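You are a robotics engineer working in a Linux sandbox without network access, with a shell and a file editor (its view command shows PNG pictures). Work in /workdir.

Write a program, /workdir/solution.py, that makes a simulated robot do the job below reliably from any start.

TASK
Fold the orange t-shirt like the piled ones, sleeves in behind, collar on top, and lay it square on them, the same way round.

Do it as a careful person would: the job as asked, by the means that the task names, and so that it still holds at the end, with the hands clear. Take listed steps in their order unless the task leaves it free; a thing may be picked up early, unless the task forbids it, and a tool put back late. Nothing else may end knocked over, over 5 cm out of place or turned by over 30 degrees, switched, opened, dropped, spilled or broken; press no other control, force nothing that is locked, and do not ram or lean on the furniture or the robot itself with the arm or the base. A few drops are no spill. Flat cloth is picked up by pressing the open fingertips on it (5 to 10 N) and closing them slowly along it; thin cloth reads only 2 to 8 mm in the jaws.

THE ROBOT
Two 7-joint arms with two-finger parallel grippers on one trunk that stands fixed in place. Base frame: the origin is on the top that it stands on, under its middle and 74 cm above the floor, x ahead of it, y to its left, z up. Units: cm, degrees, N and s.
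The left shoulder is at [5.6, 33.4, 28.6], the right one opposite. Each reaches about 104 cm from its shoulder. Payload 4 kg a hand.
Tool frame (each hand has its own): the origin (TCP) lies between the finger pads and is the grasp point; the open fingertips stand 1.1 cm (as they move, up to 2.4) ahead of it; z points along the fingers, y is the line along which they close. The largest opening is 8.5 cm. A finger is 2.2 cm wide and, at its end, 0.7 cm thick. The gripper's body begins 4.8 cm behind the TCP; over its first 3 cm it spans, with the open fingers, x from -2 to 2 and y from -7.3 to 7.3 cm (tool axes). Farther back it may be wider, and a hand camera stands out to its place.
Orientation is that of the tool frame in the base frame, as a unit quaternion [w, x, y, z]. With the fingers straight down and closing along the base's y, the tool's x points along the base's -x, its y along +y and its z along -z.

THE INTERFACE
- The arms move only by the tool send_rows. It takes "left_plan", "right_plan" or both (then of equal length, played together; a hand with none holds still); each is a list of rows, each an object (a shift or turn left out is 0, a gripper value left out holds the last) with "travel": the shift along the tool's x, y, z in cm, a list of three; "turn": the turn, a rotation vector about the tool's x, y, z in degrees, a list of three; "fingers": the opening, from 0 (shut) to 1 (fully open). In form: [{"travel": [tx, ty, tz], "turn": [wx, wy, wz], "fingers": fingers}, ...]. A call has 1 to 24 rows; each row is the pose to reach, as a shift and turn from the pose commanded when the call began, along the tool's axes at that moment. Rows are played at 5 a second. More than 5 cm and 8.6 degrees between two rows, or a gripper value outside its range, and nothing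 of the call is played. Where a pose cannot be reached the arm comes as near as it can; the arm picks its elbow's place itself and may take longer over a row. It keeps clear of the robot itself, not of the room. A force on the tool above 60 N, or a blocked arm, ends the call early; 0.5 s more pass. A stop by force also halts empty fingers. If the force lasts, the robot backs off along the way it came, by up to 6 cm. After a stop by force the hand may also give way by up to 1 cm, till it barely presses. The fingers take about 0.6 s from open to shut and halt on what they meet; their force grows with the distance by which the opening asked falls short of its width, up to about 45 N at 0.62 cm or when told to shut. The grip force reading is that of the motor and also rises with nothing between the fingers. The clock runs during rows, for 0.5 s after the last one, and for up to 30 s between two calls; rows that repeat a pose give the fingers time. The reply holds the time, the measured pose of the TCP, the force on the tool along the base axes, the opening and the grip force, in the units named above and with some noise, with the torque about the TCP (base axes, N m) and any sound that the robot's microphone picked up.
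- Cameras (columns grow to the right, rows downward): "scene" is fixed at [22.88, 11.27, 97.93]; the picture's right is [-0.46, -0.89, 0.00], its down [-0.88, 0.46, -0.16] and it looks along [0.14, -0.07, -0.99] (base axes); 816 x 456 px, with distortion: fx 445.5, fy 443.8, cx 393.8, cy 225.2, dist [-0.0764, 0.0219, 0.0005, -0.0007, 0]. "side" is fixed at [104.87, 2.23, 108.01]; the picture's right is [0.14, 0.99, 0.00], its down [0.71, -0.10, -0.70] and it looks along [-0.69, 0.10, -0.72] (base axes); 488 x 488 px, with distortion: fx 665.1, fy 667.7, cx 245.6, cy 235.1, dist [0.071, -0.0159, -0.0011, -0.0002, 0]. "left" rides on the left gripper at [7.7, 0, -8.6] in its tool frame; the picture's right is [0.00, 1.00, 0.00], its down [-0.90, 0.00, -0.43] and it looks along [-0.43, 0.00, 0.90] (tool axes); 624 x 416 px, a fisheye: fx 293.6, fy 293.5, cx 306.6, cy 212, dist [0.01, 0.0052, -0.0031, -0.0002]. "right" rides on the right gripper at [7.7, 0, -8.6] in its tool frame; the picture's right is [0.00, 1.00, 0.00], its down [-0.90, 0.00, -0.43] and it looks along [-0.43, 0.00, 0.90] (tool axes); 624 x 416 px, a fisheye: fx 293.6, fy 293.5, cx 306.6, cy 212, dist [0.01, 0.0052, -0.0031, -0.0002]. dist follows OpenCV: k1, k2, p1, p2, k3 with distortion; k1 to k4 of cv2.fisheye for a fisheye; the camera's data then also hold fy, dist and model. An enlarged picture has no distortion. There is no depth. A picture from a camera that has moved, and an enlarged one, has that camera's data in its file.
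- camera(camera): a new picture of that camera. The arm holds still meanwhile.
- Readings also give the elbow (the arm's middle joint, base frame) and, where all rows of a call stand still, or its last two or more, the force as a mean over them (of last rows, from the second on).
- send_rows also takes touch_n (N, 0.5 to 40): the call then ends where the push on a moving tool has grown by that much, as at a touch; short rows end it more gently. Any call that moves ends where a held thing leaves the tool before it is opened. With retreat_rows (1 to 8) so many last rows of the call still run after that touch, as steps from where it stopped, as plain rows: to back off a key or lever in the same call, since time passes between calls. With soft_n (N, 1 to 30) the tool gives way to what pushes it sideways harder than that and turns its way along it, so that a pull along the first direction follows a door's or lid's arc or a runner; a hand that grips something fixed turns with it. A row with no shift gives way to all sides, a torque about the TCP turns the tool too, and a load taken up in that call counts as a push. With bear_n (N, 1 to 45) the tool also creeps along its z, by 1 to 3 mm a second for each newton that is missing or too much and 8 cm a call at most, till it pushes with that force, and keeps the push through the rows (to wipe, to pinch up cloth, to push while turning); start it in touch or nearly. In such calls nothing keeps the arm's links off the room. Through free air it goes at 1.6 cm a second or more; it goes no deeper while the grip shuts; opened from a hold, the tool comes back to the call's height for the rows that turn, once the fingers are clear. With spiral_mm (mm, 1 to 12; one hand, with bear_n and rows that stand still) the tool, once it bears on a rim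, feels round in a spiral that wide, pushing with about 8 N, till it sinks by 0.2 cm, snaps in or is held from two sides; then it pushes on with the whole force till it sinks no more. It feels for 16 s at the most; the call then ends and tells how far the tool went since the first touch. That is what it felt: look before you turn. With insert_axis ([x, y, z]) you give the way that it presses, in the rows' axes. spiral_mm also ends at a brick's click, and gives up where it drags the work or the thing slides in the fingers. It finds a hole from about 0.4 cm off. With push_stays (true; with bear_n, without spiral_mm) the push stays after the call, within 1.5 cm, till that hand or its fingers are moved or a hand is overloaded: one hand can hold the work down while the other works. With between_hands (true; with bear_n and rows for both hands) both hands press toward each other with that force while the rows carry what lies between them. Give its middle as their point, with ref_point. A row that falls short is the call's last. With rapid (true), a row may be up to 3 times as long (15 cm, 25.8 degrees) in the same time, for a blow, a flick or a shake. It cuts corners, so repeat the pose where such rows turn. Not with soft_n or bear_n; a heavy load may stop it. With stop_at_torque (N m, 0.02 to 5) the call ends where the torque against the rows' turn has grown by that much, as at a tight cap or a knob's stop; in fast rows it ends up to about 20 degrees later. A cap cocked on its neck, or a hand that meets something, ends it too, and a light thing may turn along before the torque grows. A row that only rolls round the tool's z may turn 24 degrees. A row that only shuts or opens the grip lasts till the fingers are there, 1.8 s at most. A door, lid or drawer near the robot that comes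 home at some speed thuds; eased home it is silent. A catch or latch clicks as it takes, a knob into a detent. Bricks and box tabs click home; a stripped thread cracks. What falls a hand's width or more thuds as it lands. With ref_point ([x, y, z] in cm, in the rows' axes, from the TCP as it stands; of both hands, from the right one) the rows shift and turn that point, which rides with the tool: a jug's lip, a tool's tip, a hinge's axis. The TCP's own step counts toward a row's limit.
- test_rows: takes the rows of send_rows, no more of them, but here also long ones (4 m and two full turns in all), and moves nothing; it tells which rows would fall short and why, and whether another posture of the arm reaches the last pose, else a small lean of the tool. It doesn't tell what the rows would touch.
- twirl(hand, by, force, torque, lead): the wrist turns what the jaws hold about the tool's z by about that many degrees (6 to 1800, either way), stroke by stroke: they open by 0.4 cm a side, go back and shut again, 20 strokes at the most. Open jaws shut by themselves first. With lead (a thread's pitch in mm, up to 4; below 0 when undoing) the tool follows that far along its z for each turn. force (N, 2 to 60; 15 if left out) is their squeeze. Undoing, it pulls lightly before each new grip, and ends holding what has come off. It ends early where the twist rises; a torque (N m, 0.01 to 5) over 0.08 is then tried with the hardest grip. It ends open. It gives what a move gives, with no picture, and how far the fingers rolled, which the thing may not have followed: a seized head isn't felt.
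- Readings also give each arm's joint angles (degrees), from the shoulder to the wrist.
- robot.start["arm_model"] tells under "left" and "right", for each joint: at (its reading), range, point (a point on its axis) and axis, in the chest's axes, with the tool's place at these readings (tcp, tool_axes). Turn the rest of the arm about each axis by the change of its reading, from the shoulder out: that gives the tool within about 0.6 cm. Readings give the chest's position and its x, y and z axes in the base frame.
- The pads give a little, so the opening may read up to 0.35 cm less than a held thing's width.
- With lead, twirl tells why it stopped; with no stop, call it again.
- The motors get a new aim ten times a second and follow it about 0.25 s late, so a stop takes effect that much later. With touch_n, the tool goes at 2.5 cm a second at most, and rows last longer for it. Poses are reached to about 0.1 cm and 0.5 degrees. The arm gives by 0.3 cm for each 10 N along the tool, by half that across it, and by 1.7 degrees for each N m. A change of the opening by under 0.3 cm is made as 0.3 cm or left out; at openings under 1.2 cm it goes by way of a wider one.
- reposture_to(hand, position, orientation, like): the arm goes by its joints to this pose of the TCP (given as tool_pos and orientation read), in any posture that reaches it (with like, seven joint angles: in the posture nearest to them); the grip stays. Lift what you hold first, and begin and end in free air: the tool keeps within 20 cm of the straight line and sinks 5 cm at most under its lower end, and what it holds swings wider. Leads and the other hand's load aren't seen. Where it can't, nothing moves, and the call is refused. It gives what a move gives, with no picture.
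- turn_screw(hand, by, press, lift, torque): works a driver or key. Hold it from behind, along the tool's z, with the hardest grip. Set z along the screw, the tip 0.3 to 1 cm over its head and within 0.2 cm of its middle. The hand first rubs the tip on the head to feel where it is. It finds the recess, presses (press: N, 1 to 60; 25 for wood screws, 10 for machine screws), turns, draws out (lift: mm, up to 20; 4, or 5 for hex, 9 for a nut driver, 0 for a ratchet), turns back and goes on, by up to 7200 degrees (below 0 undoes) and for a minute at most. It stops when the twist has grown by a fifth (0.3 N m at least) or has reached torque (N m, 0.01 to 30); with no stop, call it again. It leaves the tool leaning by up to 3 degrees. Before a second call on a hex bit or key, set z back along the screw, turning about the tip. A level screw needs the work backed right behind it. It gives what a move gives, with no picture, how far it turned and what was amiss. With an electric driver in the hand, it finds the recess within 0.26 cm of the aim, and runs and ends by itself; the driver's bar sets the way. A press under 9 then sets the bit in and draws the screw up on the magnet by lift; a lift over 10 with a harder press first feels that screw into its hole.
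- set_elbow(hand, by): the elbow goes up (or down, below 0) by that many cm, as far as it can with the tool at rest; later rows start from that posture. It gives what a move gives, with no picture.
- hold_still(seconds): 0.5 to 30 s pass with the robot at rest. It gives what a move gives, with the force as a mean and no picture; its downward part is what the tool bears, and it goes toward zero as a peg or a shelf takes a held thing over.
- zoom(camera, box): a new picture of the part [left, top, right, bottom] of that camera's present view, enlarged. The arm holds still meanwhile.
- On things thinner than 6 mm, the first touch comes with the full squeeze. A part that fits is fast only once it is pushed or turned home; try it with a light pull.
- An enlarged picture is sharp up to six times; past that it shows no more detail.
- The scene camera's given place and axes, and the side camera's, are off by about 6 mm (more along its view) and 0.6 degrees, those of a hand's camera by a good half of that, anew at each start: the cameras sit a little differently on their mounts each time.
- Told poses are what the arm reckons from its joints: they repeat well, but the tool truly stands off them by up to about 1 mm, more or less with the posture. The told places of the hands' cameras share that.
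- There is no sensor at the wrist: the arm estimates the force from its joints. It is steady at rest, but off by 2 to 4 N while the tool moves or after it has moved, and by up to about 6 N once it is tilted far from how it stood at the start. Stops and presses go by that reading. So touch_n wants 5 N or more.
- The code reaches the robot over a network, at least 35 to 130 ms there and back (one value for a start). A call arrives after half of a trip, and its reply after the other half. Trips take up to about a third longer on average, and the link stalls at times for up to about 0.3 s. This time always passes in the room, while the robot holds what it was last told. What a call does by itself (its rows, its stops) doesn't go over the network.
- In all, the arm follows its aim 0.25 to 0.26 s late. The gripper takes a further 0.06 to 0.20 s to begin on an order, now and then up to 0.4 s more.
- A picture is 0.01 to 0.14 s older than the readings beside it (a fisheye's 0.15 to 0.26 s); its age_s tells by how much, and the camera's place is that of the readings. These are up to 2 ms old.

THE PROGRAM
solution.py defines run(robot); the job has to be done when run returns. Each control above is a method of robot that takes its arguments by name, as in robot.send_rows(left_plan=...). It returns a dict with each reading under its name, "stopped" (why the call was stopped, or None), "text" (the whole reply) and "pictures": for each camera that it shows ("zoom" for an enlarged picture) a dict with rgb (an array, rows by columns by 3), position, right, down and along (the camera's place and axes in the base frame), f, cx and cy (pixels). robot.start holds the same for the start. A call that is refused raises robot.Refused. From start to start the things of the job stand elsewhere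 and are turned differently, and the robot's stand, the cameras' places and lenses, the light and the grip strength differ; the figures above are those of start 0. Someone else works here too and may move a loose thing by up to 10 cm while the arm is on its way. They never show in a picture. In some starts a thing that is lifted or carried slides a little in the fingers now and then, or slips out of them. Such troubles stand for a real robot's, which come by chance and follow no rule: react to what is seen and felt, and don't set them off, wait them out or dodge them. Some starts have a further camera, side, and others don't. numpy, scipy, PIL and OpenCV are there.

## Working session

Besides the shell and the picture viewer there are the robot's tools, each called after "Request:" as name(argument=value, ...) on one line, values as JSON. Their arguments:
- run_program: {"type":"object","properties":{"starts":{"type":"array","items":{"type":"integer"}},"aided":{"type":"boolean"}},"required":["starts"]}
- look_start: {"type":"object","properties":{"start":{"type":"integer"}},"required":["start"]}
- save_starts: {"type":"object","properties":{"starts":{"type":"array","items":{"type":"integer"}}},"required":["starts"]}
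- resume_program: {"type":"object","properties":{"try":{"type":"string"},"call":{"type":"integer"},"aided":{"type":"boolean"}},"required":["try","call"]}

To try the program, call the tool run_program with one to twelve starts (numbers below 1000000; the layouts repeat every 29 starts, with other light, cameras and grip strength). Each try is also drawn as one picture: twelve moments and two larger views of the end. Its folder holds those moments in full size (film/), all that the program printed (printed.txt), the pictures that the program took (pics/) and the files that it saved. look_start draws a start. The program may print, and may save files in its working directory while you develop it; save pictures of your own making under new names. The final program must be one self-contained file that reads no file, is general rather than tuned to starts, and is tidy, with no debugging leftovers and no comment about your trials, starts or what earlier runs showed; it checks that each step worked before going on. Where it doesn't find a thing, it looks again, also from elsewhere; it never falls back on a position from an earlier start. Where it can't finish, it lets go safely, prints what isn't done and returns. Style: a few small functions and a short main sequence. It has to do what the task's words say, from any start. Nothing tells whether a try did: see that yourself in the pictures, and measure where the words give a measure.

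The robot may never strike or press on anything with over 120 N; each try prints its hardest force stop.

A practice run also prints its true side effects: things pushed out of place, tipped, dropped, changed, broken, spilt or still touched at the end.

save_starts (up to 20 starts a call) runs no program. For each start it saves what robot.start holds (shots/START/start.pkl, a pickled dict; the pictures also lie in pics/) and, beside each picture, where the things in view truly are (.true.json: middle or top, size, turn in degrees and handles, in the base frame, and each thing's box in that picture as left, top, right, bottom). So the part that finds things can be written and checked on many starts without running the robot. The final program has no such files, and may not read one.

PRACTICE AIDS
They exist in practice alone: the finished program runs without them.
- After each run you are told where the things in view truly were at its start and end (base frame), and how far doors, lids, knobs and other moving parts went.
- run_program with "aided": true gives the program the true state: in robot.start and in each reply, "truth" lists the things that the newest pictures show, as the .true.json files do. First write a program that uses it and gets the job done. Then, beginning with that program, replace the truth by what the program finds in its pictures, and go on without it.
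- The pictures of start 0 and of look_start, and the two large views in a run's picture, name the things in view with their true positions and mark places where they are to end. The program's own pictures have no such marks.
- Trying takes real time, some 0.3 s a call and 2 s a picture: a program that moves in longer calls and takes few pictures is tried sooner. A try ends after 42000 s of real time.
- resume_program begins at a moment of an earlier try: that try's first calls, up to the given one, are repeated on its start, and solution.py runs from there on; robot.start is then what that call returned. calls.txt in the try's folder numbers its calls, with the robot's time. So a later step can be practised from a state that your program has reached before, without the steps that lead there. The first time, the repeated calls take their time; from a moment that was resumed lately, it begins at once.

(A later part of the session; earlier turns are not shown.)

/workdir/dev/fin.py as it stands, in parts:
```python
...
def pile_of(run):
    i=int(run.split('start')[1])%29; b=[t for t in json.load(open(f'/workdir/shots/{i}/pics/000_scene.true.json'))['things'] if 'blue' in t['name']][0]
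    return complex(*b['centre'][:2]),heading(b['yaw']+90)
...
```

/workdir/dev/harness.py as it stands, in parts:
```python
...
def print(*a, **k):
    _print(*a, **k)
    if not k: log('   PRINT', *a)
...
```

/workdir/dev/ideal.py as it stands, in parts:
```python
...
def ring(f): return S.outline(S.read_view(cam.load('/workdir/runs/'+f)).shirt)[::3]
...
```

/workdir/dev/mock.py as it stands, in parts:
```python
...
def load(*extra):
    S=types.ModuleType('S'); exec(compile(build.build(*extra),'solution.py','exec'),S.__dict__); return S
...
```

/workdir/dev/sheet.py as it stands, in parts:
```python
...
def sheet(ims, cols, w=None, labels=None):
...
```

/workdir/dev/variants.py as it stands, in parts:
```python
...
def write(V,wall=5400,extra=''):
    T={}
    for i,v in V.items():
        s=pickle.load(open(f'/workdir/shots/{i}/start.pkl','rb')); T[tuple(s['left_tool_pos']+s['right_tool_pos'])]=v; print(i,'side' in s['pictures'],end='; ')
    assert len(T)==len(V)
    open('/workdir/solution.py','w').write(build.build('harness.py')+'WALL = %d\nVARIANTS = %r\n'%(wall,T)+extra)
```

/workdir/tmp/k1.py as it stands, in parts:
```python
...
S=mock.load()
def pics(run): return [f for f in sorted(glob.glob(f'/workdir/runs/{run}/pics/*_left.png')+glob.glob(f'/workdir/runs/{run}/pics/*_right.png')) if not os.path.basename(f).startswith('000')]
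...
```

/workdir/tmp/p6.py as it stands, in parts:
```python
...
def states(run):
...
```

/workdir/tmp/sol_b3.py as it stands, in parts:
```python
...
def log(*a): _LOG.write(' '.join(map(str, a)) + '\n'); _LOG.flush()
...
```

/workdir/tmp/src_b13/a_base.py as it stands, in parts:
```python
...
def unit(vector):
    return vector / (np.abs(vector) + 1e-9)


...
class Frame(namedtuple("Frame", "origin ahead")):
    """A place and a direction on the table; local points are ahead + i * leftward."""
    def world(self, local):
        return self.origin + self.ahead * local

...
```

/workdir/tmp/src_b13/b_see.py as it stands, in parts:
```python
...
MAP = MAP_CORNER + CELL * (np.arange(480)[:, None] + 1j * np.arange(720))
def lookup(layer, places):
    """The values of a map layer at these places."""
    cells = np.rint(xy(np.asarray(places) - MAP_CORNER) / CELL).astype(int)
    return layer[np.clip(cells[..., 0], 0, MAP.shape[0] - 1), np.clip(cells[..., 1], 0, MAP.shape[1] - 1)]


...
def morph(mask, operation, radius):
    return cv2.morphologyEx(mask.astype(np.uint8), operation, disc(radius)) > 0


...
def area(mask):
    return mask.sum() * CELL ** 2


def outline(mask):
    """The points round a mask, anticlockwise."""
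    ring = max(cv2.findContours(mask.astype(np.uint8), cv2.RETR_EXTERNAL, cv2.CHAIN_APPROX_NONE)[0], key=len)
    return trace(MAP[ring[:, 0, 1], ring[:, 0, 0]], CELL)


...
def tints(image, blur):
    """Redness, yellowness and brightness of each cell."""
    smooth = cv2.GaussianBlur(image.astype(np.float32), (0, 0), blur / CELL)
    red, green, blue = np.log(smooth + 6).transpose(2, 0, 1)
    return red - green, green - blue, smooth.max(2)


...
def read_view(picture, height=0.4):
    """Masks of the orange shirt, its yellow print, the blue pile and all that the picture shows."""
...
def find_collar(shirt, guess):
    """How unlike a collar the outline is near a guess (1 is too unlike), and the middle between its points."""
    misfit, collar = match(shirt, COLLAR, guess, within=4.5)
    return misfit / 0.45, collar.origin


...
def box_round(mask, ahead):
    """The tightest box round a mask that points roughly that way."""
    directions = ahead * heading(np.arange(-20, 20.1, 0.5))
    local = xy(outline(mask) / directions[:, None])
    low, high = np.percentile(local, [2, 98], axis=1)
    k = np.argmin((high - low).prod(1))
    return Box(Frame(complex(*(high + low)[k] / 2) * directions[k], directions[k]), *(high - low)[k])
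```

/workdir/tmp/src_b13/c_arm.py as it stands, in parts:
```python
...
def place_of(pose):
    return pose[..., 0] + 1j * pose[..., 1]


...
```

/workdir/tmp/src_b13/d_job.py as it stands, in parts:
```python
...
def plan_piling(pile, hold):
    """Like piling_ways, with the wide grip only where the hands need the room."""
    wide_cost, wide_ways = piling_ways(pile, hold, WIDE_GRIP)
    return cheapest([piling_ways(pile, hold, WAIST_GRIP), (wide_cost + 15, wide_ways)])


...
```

View /workdir/tmp/a.png

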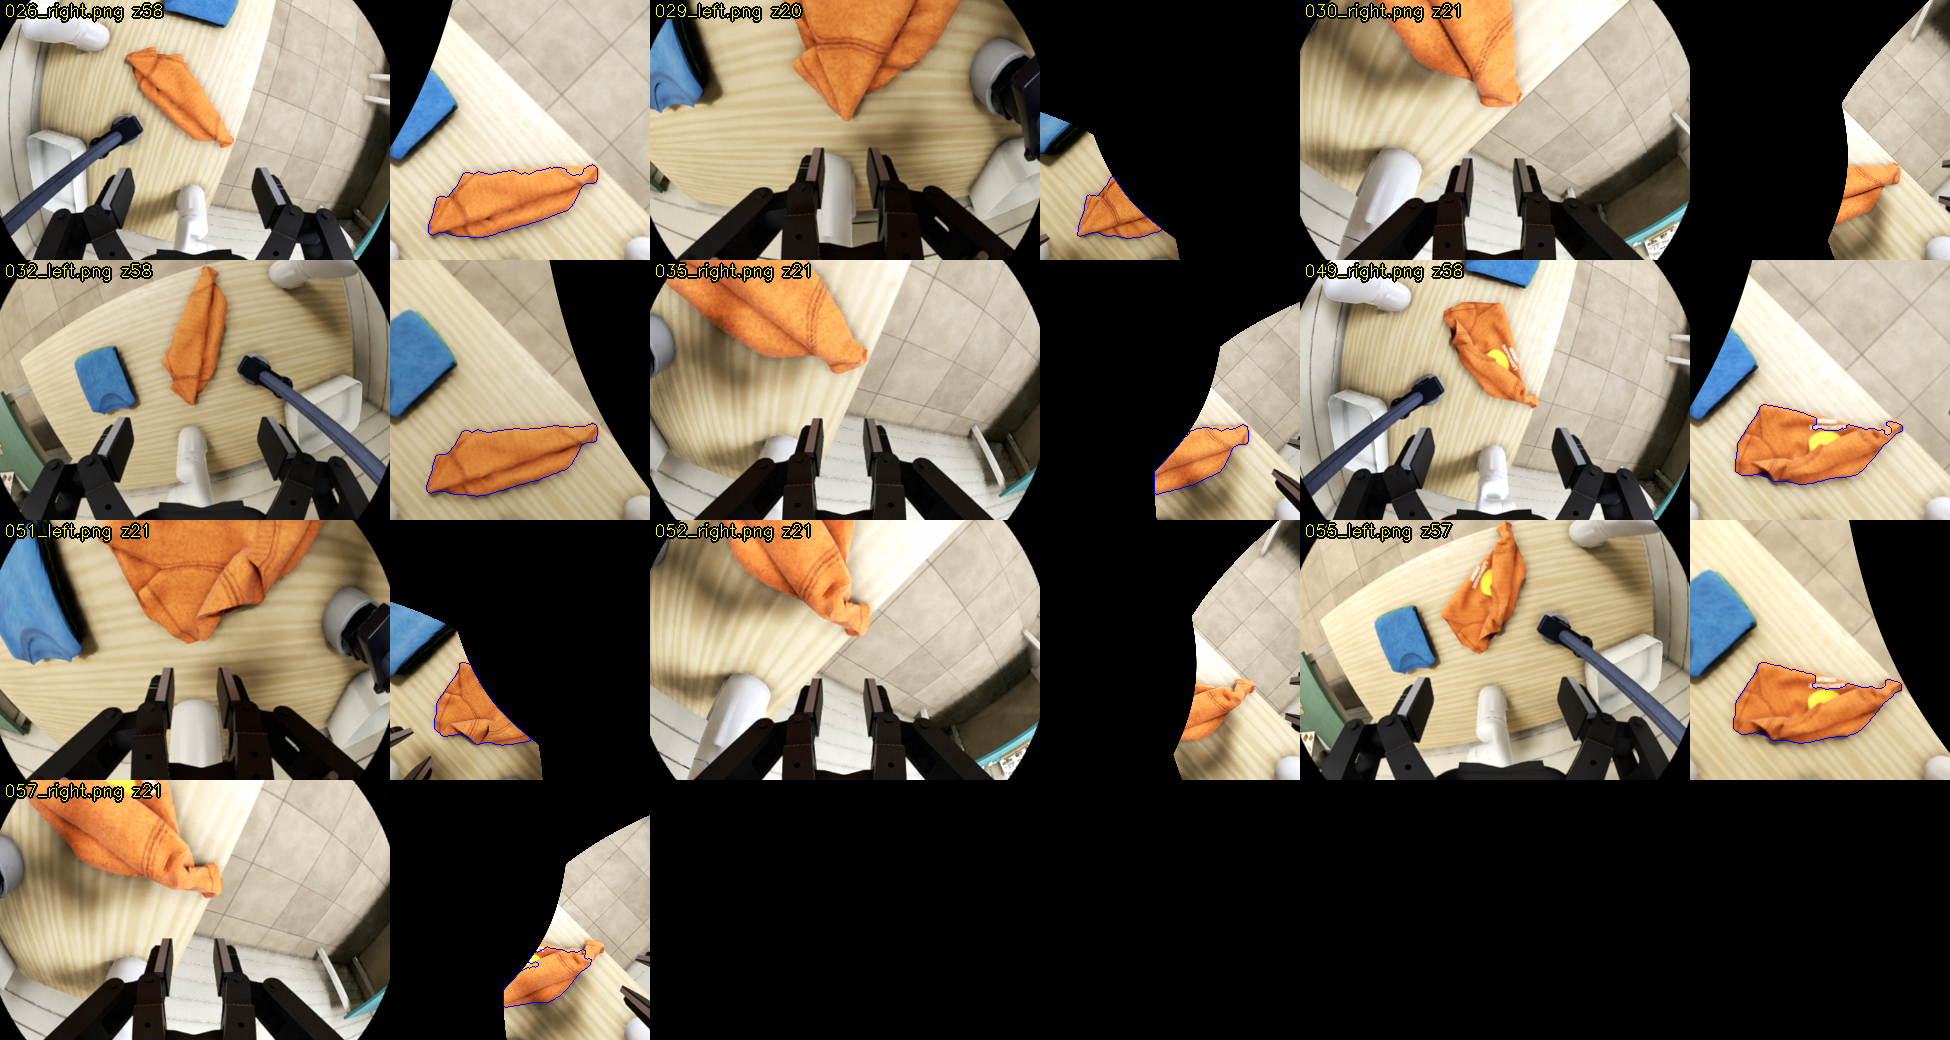

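```bash
cd /workdir && cat > tmp/p10.py <<'E'
import sys; sys.path.insert(0,'/workdir/dev'); sys.path.insert(0,'/workdir/tmp')
from k1 import *
run='025_start597'; ims=[]
for n in ('030','052','057','049'):
    f=[f for f in pics(run) if os.path.basename(f).startswith(n)][0]; p=load(f); v=S.read_view(p)
    r,y,b=S.tints(v.image,.2); seen=v.seen; bare=seen&(np.abs(r-.2)<.3); br=np.median(r[bare]); o=seen&(r>br+.26)
    print(n,'bare %.2f'%br,'p30 %.2f'%np.percentile(r[o],30),'shirt',S.area(v.shirt),S.MAP[v.shirt].mean())
    top=v.image[...,::-1].copy(); top[v.shirt&~S.morph(v.shirt,cv2.MORPH_ERODE,.25)]=(255,0,0)
    ims+= [top[::-1,::-1].copy(),cv2.applyColorMap(np.clip(r*255,0,255).astype(np.uint8),cv2.COLORMAP_TURBO)[::-1,::-1].copy()]
    for z in (35-8j,37-14j,38-16j,33-5j): print('  ',z,S.lookup(v.image,z),S.lookup(r,z).round(2))
cv2.imwrite('/workdir/tmp/a.png',sheet(ims,2,None,['']*8))
E
python3 tmp/p10.py
```

```text
030 bare 0.08 p30 0.37 shirt 197.875 (4.307880606443462-74.29974731522425j)
   (35-8j) [0 0 0] 0.0
   (37-14j) [254 253 243] 0.02
   (38-16j) [220 210 192] 0.05
   (33-5j) [0 0 0] 0.0
052 bare 0.08 p30 0.37 shirt 147.8125 (4.229598308668076-72.09746300211415j)
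   (35-8j) [0 0 0] 0.0
   (37-14j) [251 246 231] 0.02
   (38-16j) [228 216 196] 0.05
   (33-5j) [0 0 0] 0.0
057 bare 0.07 p30 0.40 shirt 200.5 (20.58206047381546-9.016988778054863j)
   (35-8j) [0 0 0] 0.0
   (37-14j) [242 234 213] 0.03
   (38-16j) [230 218 202] 0.05
   (33-5j) [0 0 0] 0.0
049 bare 0.05 p30 0.47 shirt 528.75 (22.927866430260046+0.9457151300236406j)
   (35-8j) [255 247 230] 0.03
   (37-14j) [235 227 210] 0.03
   (38-16j) [208 198 179] 0.05
   (33-5j) [254 248 231] 0.02
```

View /workdir/tmp/a.png

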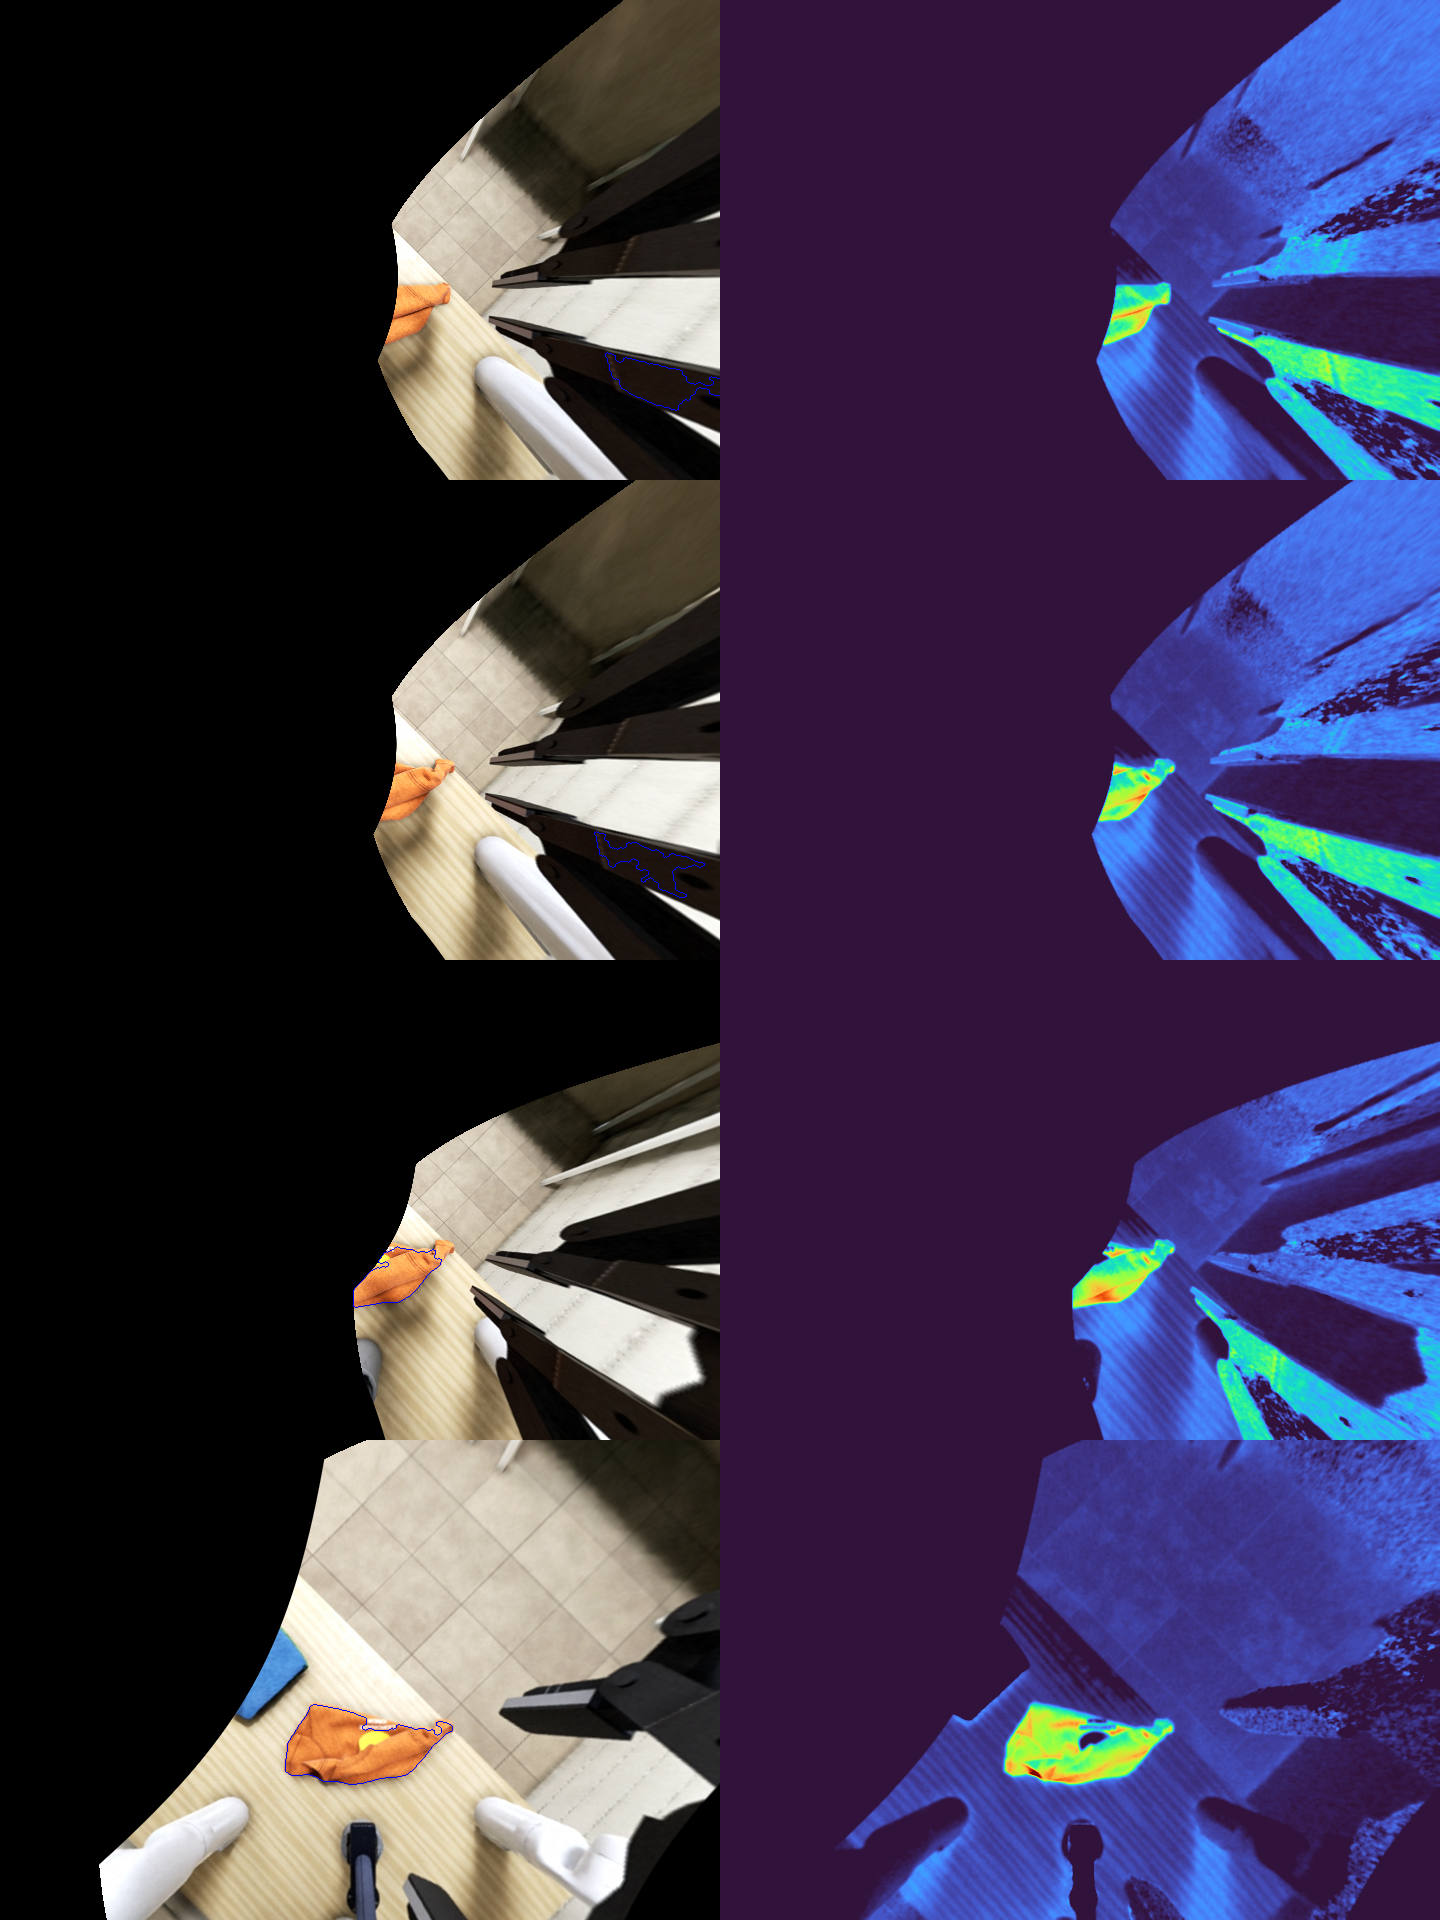

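```bash
cd /workdir && cat > tmp/p11.py <<'E'
"""per side: half width at the collar end (from the collar's middle) against that hand's roll"""
import sys; sys.path.insert(0,'/workdir/dev'); sys.path.insert(0,'/workdir/tmp')
from k1 import *
ST=pickle.load(open('/workdir/tmp/states.pkl','rb'))
def job(run):
    out=[]; seq=ST[run]; o,a=pile_of(run)
    if (a.real>0): a=-a
    logged=[]
    if os.path.exists(f'/workdir/runs/{run}/log.txt'):
        for l in open(f'/workdir/runs/{run}/log.txt'):
            H=re.findall(r'\| (l|r) \[([^]]*)\] F\[[^]]*\] w(\S+) ff(\d+)',l)
            if 'pile_up/pinch/press' in l and len(H)==2 and float(H[0][2])<2.5: cur=np.array([[float(x) for x in h[1].split(',')] for h in H])
            if 'pile_up/hang/carry' in l and len(H)==2: w=[float(h[2]) for h in H]; ff=[float(h[3]) for h in H]
            if l.startswith('   flaws'): logged.append((cur,w,ff))
    k=0
    for i,s in enumerate(seq):
        if not s[2] or seq[i-1][2]: continue
        j=i-1
        sv=S.read_view(load(seq[j][0]),.6); v=S.read_view(load(s[0]),6); lem=S.MAP[sv.printed].mean(); c=S.MAP[sv.shirt].mean()
        strip=S.box_round(sv.shirt,S.unit(lem-c)); strip=S.box_round(sv.shirt,strip.frame.ahead); pile=S.Frame(o,a)
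        if logged:
            if k>=len(logged): break
            cur,w,ff=logged[k]; k+=1
        else:
            _,ways=S.plan_piling(pile,S.Frame(strip.frame.world(strip.length/2+S.WAIST),strip.frame.ahead)); cur=np.array([ways[h][0] for h in S.HANDS]); w=ff=[np.nan]*2
        inward=S.unit(S.place_of(cur[1]-cur[0])); rolls=[(complex(*cur[0,4:])/inward).real,-(complex(*cur[1,4:])/inward).real]
        _,neck=S.find_collar(v.shirt,S.Frame(pile.world(11),a)); ring=(S.outline(v.shirt)-neck)/a; top=ring[(ring.real>-9)]; mid=ring[(ring.real<-9)&(ring.real>-16)]
        _,n0=S.find_collar(sv.shirt,S.Frame(strip.frame.world(strip.length/2),strip.frame.ahead)); r0=(S.outline(sv.shirt)-n0)/strip.frame.ahead; t0=r0[(r0.real>-9)]; w0=r0[abs(r0.real+22.8)<1.5]
        for n,side in enumerate((-1,1)):
            g=(S.place_of(cur[n])-n0)/strip.frame.ahead
            out.append((run[1:3]+run[-4:],int(run.split('start')[1])%29,'LR'[n],rolls[n],rolls[1-n],w[n],ff[n],(side*t0.imag).max(),(side*top.imag).max(),(side*mid.imag).max(),(side*w0.imag).max()-side*g.imag,abs(S.place_of(cur[1]-cur[0])),np.degrees(np.angle(a/strip.frame.ahead))))
    return out
if __name__=='__main__':
    runs=[r for r in ST if r>='021']
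    with Pool(2) as P: out=sum(P.map(job,runs,1),[])
    pickle.dump(out,open('/workdir/tmp/sides.pkl','wb'))
    for o in sorted(out,key=lambda o:o[7]-o[8]): print('%s L%d %s roll %3.0f other %3.0f w%.2f ff%.0f before %.1f after %.1f mid %.1f inset %.1f grip %.0f turn %.0f'%o)
E
python3 tmp/p11.py 2>&1 | tail -130
```

```text
multiprocessing.pool.RemoteTraceback: 
"""
Traceback (most recent call last):
  File "/workdir/tmp/p11.py", line 31, in job
    out.append((run[1:3]+run[-4:],int(run.split('start')[1])%29,'LR'[n],rolls[n],rolls[1-n],w[n],ff[n],(side*t0.imag).max(),(side*top.imag).max(),(side*mid.imag).max(),(side*w0.imag).max()-side*g.imag,abs(S.place_of(cur[1]-cur[0])),np.degrees(np.angle(a/strip.frame.ahead))))
                                                                                                                                                                        ~~~~~~~~~~~~~~~~~~^^
ValueError: zero-size array to reduction operation maximum which has no identity
"""

The above exception was the direct cause of the following exception:

Traceback (most recent call last):
  File "/workdir/tmp/p11.py", line 35, in <module>
    with Pool(2) as P: out=sum(P.map(job,runs,1),[])
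                               ~~~~~^^^^^^^^^^^^
ValueError: zero-size array to reduction operation maximum which has no identity
```

```bash
cd /workdir && python3 - <<'E'
s=open('tmp/p11.py').read()
s=s.replace("        j=i-1\n","        j=i-1\n        while j>0 and S.box_round(S.read_view(load(seq[j][0]),.6).shirt,1).length*0+seq[j][3]<620: j-=1\n")
s=s.replace("        inward=S.unit","        if not(37<strip.length<46 and strip.width<24): print('skip',run,strip[1:]); continue\n        inward=S.unit")
open('tmp/p11.py','w').write(s)
E
python3 tmp/p11.py 2>&1 | tail -130
```

```text
skip 025_start595 (np.float64(46.54749108035566), np.float64(18.24991750130679))
24t577 L26 L roll  -1 other  20 w0.71 ff11 before 7.9 after 16.2 mid 15.7 inset 3.1 grip 11 turn -116
22t502 L9 L roll  30 other  10 w0.52 ff42 before 8.1 after 12.3 mid 13.3 inset 15.5 grip 12 turn -130
25t603 L23 L roll  40 other -20 wnan ffnan before 8.9 after 12.6 mid 13.4 inset 1.5 grip 14 turn 33
23t534 L12 R roll  30 other   1 w0.69 ff13 before 9.3 after 12.4 mid 12.6 inset 14.8 grip 11 turn 129
23t538 L16 L roll  10 other   0 w0.76 ff8 before 8.0 after 10.8 mid 11.3 inset 3.5 grip 12 turn -22
21t455 L20 R roll  30 other  10 w0.43 ff36 before 10.8 after 13.6 mid 13.1 inset 2.5 grip 12 turn -85
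21t440 L5 L roll  10 other  20 w0.68 ff13 before 7.9 after 10.6 mid 10.5 inset 2.7 grip 12 turn -76
23t526 L4 L roll  30 other  20 w0.40 ff26 before 7.8 after 10.4 mid 10.7 inset 3.6 grip 10 turn -92
21t439 L4 R roll  20 other  20 w0.43 ff8 before 8.6 after 11.1 mid 10.9 inset 3.1 grip 10 turn -86
23t550 L28 R roll  10 other  20 w0.64 ff14 before 9.6 after 12.1 mid 12.2 inset 2.5 grip 11 turn 24
23t548 L26 L roll  -0 other  20 w0.68 ff15 before 9.2 after 11.7 mid 11.8 inset 3.5 grip 12 turn -116
23t543 L21 R roll  20 other  30 w0.65 ff14 before 9.2 after 11.4 mid 11.1 inset 3.2 grip 12 turn -69
22t499 L6 L roll  10 other  20 w0.36 ff30 before 8.1 after 10.3 mid 10.0 inset 3.5 grip 11 turn -72
25t606 L26 R roll  20 other -10 wnan ffnan before 8.6 after 10.8 mid 10.4 inset 1.9 grip 14 turn -115
22t508 L15 L roll  40 other -20 w0.37 ff24 before 7.3 after 9.5 mid 9.6 inset 3.3 grip 10 turn 36
21t439 L4 R roll  20 other  10 w0.43 ff42 before 5.8 after 7.9 mid 8.0 inset 3.5 grip 11 turn -103
23t545 L23 L roll  31 other  10 w0.44 ff23 before 8.3 after 10.4 mid 10.1 inset 3.3 grip 11 turn -27
25t599 L19 R roll  20 other  20 wnan ffnan before 8.4 after 10.3 mid 10.7 inset 4.1 grip 11 turn 68
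23t547 L25 R roll  30 other  10 w0.40 ff24 before 7.4 after 9.3 mid 9.1 inset 3.8 grip 10 turn -91
25t597 L17 R roll  10 other  20 wnan ffnan before 8.3 after 10.2 mid 9.9 inset 3.7 grip 11 turn 44
24t573 L22 L roll   0 other  30 w0.76 ff8 before 7.6 after 9.4 mid 9.3 inset 3.1 grip 11 turn -45
25t581 L1 R roll  20 other  20 wnan ffnan before 9.4 after 11.1 mid 11.6 inset -3.3 grip 11 turn 76
22t496 L3 R roll  20 other  20 w0.65 ff5 before 8.0 after 9.6 mid 9.5 inset 3.5 grip 11 turn 67
23t537 L15 R roll -20 other  40 w0.68 ff14 before 9.2 after 10.8 mid 10.8 inset 3.4 grip 11 turn 32
24t566 L15 R roll -10 other  30 w0.65 ff26 before 9.0 after 10.7 mid 10.4 inset 3.0 grip 11 turn 41
21t440 L5 R roll  30 other   1 w0.65 ff11 before 8.4 after 10.0 mid 10.1 inset 4.3 grip 12 turn -83
24t558 L7 R roll  20 other  10 w0.65 ff22 before 8.9 after 10.6 mid 10.6 inset -1.5 grip 11 turn 43
24t577 L26 L roll   1 other  19 w0.43 ff30 before 8.9 after 10.5 mid 10.2 inset 3.1 grip 11 turn -131
22t518 L25 R roll  30 other  10 w0.64 ff17 before 8.5 after 10.0 mid 9.8 inset 3.8 grip 11 turn -81
23t542 L20 L roll  10 other  30 w0.59 ff19 before 8.6 after 10.1 mid 10.2 inset 3.6 grip 12 turn -92
24t573 L22 R roll  30 other   0 w0.60 ff18 before 8.2 after 9.7 mid 9.5 inset 2.6 grip 11 turn -45
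24t577 L26 R roll  19 other   1 w0.64 ff23 before 8.2 after 9.8 mid 8.7 inset 2.5 grip 11 turn -131
24t575 L24 L roll  -0 other  20 w0.76 ff11 before 9.0 after 10.5 mid 10.8 inset 3.0 grip 11 turn 15
24t574 L23 L roll  41 other -10 w0.43 ff23 before 8.6 after 10.0 mid 9.7 inset 2.6 grip 11 turn 9
24t578 L27 L roll  -0 other  30 w0.76 ff13 before 8.4 after 9.8 mid 9.6 inset 3.3 grip 11 turn -68
25t585 L5 R roll  30 other  10 wnan ffnan before 9.1 after 10.5 mid 10.2 inset 3.4 grip 11 turn -72
24t558 L7 L roll  10 other  20 w0.65 ff25 before 7.8 after 9.1 mid 8.7 inset 2.8 grip 11 turn 43
24t566 L15 R roll -20 other  41 w0.68 ff27 before 11.0 after 12.3 mid 11.7 inset 4.1 grip 11 turn 7
21t445 L10 R roll  20 other  10 w0.52 ff45 before 10.0 after 11.3 mid 11.7 inset 3.5 grip 12 turn 37
25t591 L11 L roll  -0 other  20 wnan ffnan before 7.9 after 9.2 mid 9.1 inset 3.1 grip 11 turn 31
22t508 L15 R roll -20 other  40 w0.55 ff18 before 9.9 after 11.1 mid 10.7 inset 3.5 grip 10 turn 36
23t543 L21 L roll  30 other  10 w0.67 ff10 before 8.9 after 10.0 mid 9.3 inset 3.7 grip 10 turn -79
25t583 L3 L roll  20 other  20 wnan ffnan before 8.6 after 9.7 mid 9.4 inset 3.5 grip 11 turn 66
25t590 L10 L roll -10 other  30 wnan ffnan before 9.4 after 10.6 mid 10.5 inset 3.8 grip 11 turn 0
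23t538 L16 R roll   0 other  10 w0.68 ff15 before 8.9 after 10.0 mid 9.7 inset 3.3 grip 12 turn -22
24t572 L21 R roll  30 other   0 w0.48 ff36 before 9.1 after 10.2 mid 10.5 inset 2.8 grip 11 turn -76
22t500 L7 R roll  20 other  10 w0.72 ff15 before 8.6 after 9.7 mid 10.1 inset -0.5 grip 12 turn 45
23t528 L6 L roll  10 other  30 w0.65 ff18 before 7.8 after 8.8 mid 9.0 inset 3.7 grip 10 turn -61
25t603 L23 L roll  40 other -10 wnan ffnan before 8.8 after 9.8 mid 9.5 inset 3.1 grip 11 turn -23
24t553 L2 R roll  20 other  10 w0.40 ff41 before 8.2 after 9.2 mid 9.2 inset 2.8 grip 11 turn -67
24t566 L15 L roll  30 other -10 w0.42 ff33 before 7.2 after 8.2 mid 8.7 inset 2.5 grip 11 turn 41
22t499 L6 R roll  20 other  10 w0.65 ff19 before 8.8 after 9.8 mid 9.4 inset 3.1 grip 11 turn -72
23t537 L15 L roll  40 other -20 w0.48 ff3 before 8.3 after 9.3 mid 9.0 inset 3.2 grip 11 turn 32
24t567 L16 R roll  20 other   9 w0.64 ff20 before 8.5 after 9.4 mid 9.3 inset 3.6 grip 11 turn 35
22t494 L1 L roll  20 other  20 w0.68 ff14 before 8.5 after 9.5 mid 9.4 inset 2.8 grip 12 turn 90
23t543 L21 L roll  30 other  20 w0.67 ff12 before 8.8 after 9.6 mid 8.9 inset 3.6 grip 12 turn -69
25t585 L5 L roll  10 other  30 wnan ffnan before 8.8 after 9.7 mid 9.5 inset 3.4 grip 11 turn -72
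25t595 L15 R roll -20 other  40 wnan ffnan before 10.8 after 11.7 mid 11.2 inset 1.5 grip 14 turn 22
23t545 L23 R roll  10 other  31 w0.60 ff17 before 9.7 after 10.5 mid 9.7 inset 3.5 grip 11 turn -27
22t511 L18 L roll  10 other  30 w0.68 ff14 before 8.5 after 9.3 mid 8.8 inset 3.4 grip 12 turn -92
25t583 L3 R roll  20 other  20 wnan ffnan before 8.9 after 9.6 mid 9.6 inset 2.9 grip 11 turn 66
23t548 L26 R roll  20 other  -0 w0.65 ff14 before 8.8 after 9.5 mid 9.3 inset 3.0 grip 12 turn -116
24t572 L21 L roll   0 other  30 w0.60 ff19 before 8.7 after 9.5 mid 9.2 inset 3.4 grip 11 turn -76
24t566 L15 L roll  41 other -20 w0.72 ff14 before 8.4 after 9.1 mid 8.4 inset 3.9 grip 11 turn 7
21t445 L10 L roll  10 other  20 w0.60 ff32 before 7.8 after 8.4 mid 8.6 inset 3.1 grip 12 turn 37
23t550 L28 L roll  20 other  10 w0.69 ff17 before 7.7 after 8.4 mid 8.7 inset 3.3 grip 11 turn 24
21t437 L2 R roll  20 other  10 w0.68 ff12 before 8.1 after 8.7 mid 8.4 inset 3.1 grip 12 turn -65
25t595 L15 R roll -10 other  40 wnan ffnan before 9.2 after 9.8 mid 9.5 inset 4.5 grip 11 turn -27
25t588 L8 L roll  10 other  20 wnan ffnan before 8.8 after 9.4 mid 9.3 inset 3.4 grip 11 turn 32
21t462 L27 R roll  30 other   0 w0.64 ff20 before 7.7 after 8.3 mid 7.9 inset 3.1 grip 12 turn -60
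21t437 L2 L roll  10 other  20 w0.72 ff13 before 10.5 after 11.1 mid 11.0 inset 3.6 grip 11 turn -67
24t553 L2 L roll  10 other  20 w0.67 ff22 before 7.6 after 8.1 mid 7.9 inset 3.2 grip 11 turn -67
22t494 L1 R roll  20 other  20 w0.65 ff12 before 8.6 after 9.1 mid 8.9 inset 0.8 grip 12 turn 90
24t574 L23 R roll -10 other  41 w0.52 ff22 before 8.1 after 8.6 mid 8.3 inset 2.7 grip 11 turn 9
24t575 L24 R roll  20 other  -0 w0.64 ff11 before 8.8 after 9.2 mid 8.8 inset 3.2 grip 11 turn 15
24t567 L16 L roll   9 other  20 w0.75 ff17 before 9.1 after 9.6 mid 9.2 inset 3.2 grip 11 turn 35
23t528 L6 R roll  30 other  10 w0.65 ff17 before 8.8 after 9.3 mid 9.5 inset 3.2 grip 10 turn -61
25t595 L15 L roll  40 other -20 wnan ffnan before 9.0 after 9.4 mid 8.7 inset 2.2 grip 14 turn 22
21t437 L2 R roll  20 other  10 w0.64 ff15 before 7.9 after 8.3 mid 8.1 inset 3.1 grip 11 turn -67
25t606 L26 L roll -10 other  20 wnan ffnan before 8.9 after 9.3 mid 9.0 inset 1.1 grip 14 turn -115
22t511 L18 R roll  30 other  10 w0.65 ff17 before 9.2 after 9.6 mid 9.8 inset 3.2 grip 12 turn -92
21t439 L4 L roll  10 other  20 w0.59 ff12 before 10.0 after 10.3 mid 9.9 inset 3.3 grip 11 turn -103
25t591 L11 R roll  20 other  -0 wnan ffnan before 9.2 after 9.5 mid 9.4 inset 3.7 grip 11 turn 31
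25t599 L19 L roll  20 other  20 wnan ffnan before 9.0 after 9.4 mid 8.9 inset 3.9 grip 11 turn 68
21t462 L27 L roll   0 other  30 w0.64 ff19 before 11.4 after 11.7 mid 11.8 inset 3.7 grip 12 turn -60
24t560 L9 L roll  30 other  10 w0.65 ff15 before 8.1 after 8.4 mid 10.5 inset 14.2 grip 11 turn -134
25t581 L1 L roll  20 other  20 wnan ffnan before 8.6 after 8.9 mid 8.8 inset 3.5 grip 11 turn 76
21t439 L4 L roll  20 other  20 w0.37 ff41 before 6.6 after 6.9 mid 7.0 inset 3.7 grip 10 turn -86
22t518 L25 L roll  10 other  30 w0.72 ff15 before 8.7 after 9.0 mid 8.5 inset 2.9 grip 11 turn -81
24t551 L0 L roll  10 other  20 w0.65 ff25 before 10.3 after 10.5 mid 10.6 inset 3.4 grip 11 turn 51
24t560 L9 L roll  30 other  10 w0.60 ff8 before 8.2 after 8.4 mid 9.8 inset 14.3 grip 11 turn -100
24t560 L9 L roll  20 other  -0 w0.55 ff24 before 8.9 after 9.1 mid 10.2 inset 13.7 grip 11 turn 100
25t593 L13 R roll  20 other  20 wnan ffnan before 9.5 after 9.6 mid 9.6 inset 3.4 grip 11 turn 73
24t551 L0 R roll  20 other  10 w0.75 ff8 before 7.5 after 7.6 mid 7.7 inset 2.3 grip 11 turn 51
22t493 L0 R roll  20 other  10 w0.39 ff44 before 7.9 after 8.0 mid 7.8 inset 3.0 grip 12 turn 36
23t526 L4 R roll  20 other  30 w0.76 ff7 before 9.0 after 9.0 mid 8.7 inset 3.3 grip 10 turn -92
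24t578 L27 R roll  30 other  -0 w0.36 ff35 before 9.9 after 10.0 mid 9.3 inset 2.8 grip 11 turn -68
25t593 L13 L roll  20 other  20 wnan ffnan before 8.2 after 8.3 mid 8.5 inset 3.2 grip 11 turn 73
23t542 L20 R roll  30 other  10 w0.68 ff13 before 9.6 after 9.6 mid 9.2 inset 3.0 grip 12 turn -92
25t603 L23 R roll -10 other  40 wnan ffnan before 8.3 after 8.4 mid 8.7 inset 3.5 grip 11 turn -23
21t445 L10 L roll  10 other  20 w0.68 ff16 before 9.0 after 9.0 mid 8.9 inset 3.1 grip 13 turn 42
23t543 L21 R roll  10 other  30 w0.60 ff15 before 10.0 after 10.0 mid 9.7 inset 3.1 grip 10 turn -79
25t603 L23 R roll -20 other  40 wnan ffnan before 8.6 after 8.4 mid 7.8 inset 1.5 grip 14 turn 33
21t437 L2 L roll  10 other  20 w0.60 ff23 before 10.8 after 10.6 mid 10.6 inset 3.6 grip 12 turn -65
25t588 L8 R roll  20 other  10 wnan ffnan before 9.4 after 9.2 mid 9.0 inset -4.4 grip 11 turn 32
23t547 L25 L roll  10 other  30 w0.63 ff17 before 8.7 after 8.5 mid 8.2 inset 3.0 grip 10 turn -91
22t500 L7 L roll  10 other  20 w0.72 ff14 before 9.0 after 8.7 mid 9.1 inset 3.1 grip 12 turn 45
22t496 L3 L roll  20 other  20 w0.68 ff15 before 8.9 after 8.6 mid 8.0 inset 3.1 grip 11 turn 67
25t597 L17 L roll  20 other  10 wnan ffnan before 10.2 after 9.8 mid 9.4 inset 3.0 grip 11 turn 44
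21t445 L10 R roll  20 other  10 w0.68 ff19 before 11.3 after 10.9 mid 11.0 inset 3.5 grip 13 turn 42
21t440 L5 L roll   1 other  30 w0.71 ff12 before 10.0 after 9.5 mid 8.8 inset 2.8 grip 12 turn -83
24t560 L9 R roll  -0 other  20 w0.65 ff21 before 8.0 after 7.5 mid 7.6 inset 13.9 grip 11 turn 100
25t590 L10 R roll  30 other -10 wnan ffnan before 9.2 after 8.5 mid 8.4 inset 4.2 grip 11 turn 0
24t560 L9 R roll  10 other  30 w0.72 ff16 before 8.9 after 8.1 mid 8.1 inset 13.7 grip 11 turn -100
21t455 L20 L roll  10 other  30 w0.76 ff35 before 8.0 after 7.2 mid 6.8 inset 4.1 grip 12 turn -85
22t493 L0 L roll  10 other  20 w0.74 ff24 before 10.9 after 10.0 mid 9.8 inset 3.6 grip 12 turn 36
25t595 L15 L roll  40 other -10 wnan ffnan before 10.0 after 8.8 mid 8.5 inset 4.5 grip 11 turn -27
24t560 L9 R roll  10 other  30 w0.65 ff16 before 10.3 after 8.8 mid 8.4 inset 14.0 grip 11 turn -134
21t440 L5 R roll  20 other  10 w0.65 ff13 before 11.0 after 9.5 mid 9.2 inset 4.3 grip 12 turn -76
23t534 L12 L roll   1 other  30 w0.64 ff3 before 8.5 after 6.2 mid 6.0 inset 14.4 grip 11 turn 129
24t577 L26 R roll  20 other  -1 w0.32 ff6 before 9.3 after 6.8 mid 5.5 inset 2.9 grip 11 turn -116
22t502 L9 R roll  10 other  30 w0.64 ff15 before 10.6 after 6.5 mid 6.2 inset 14.8 grip 12 turn -130
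```

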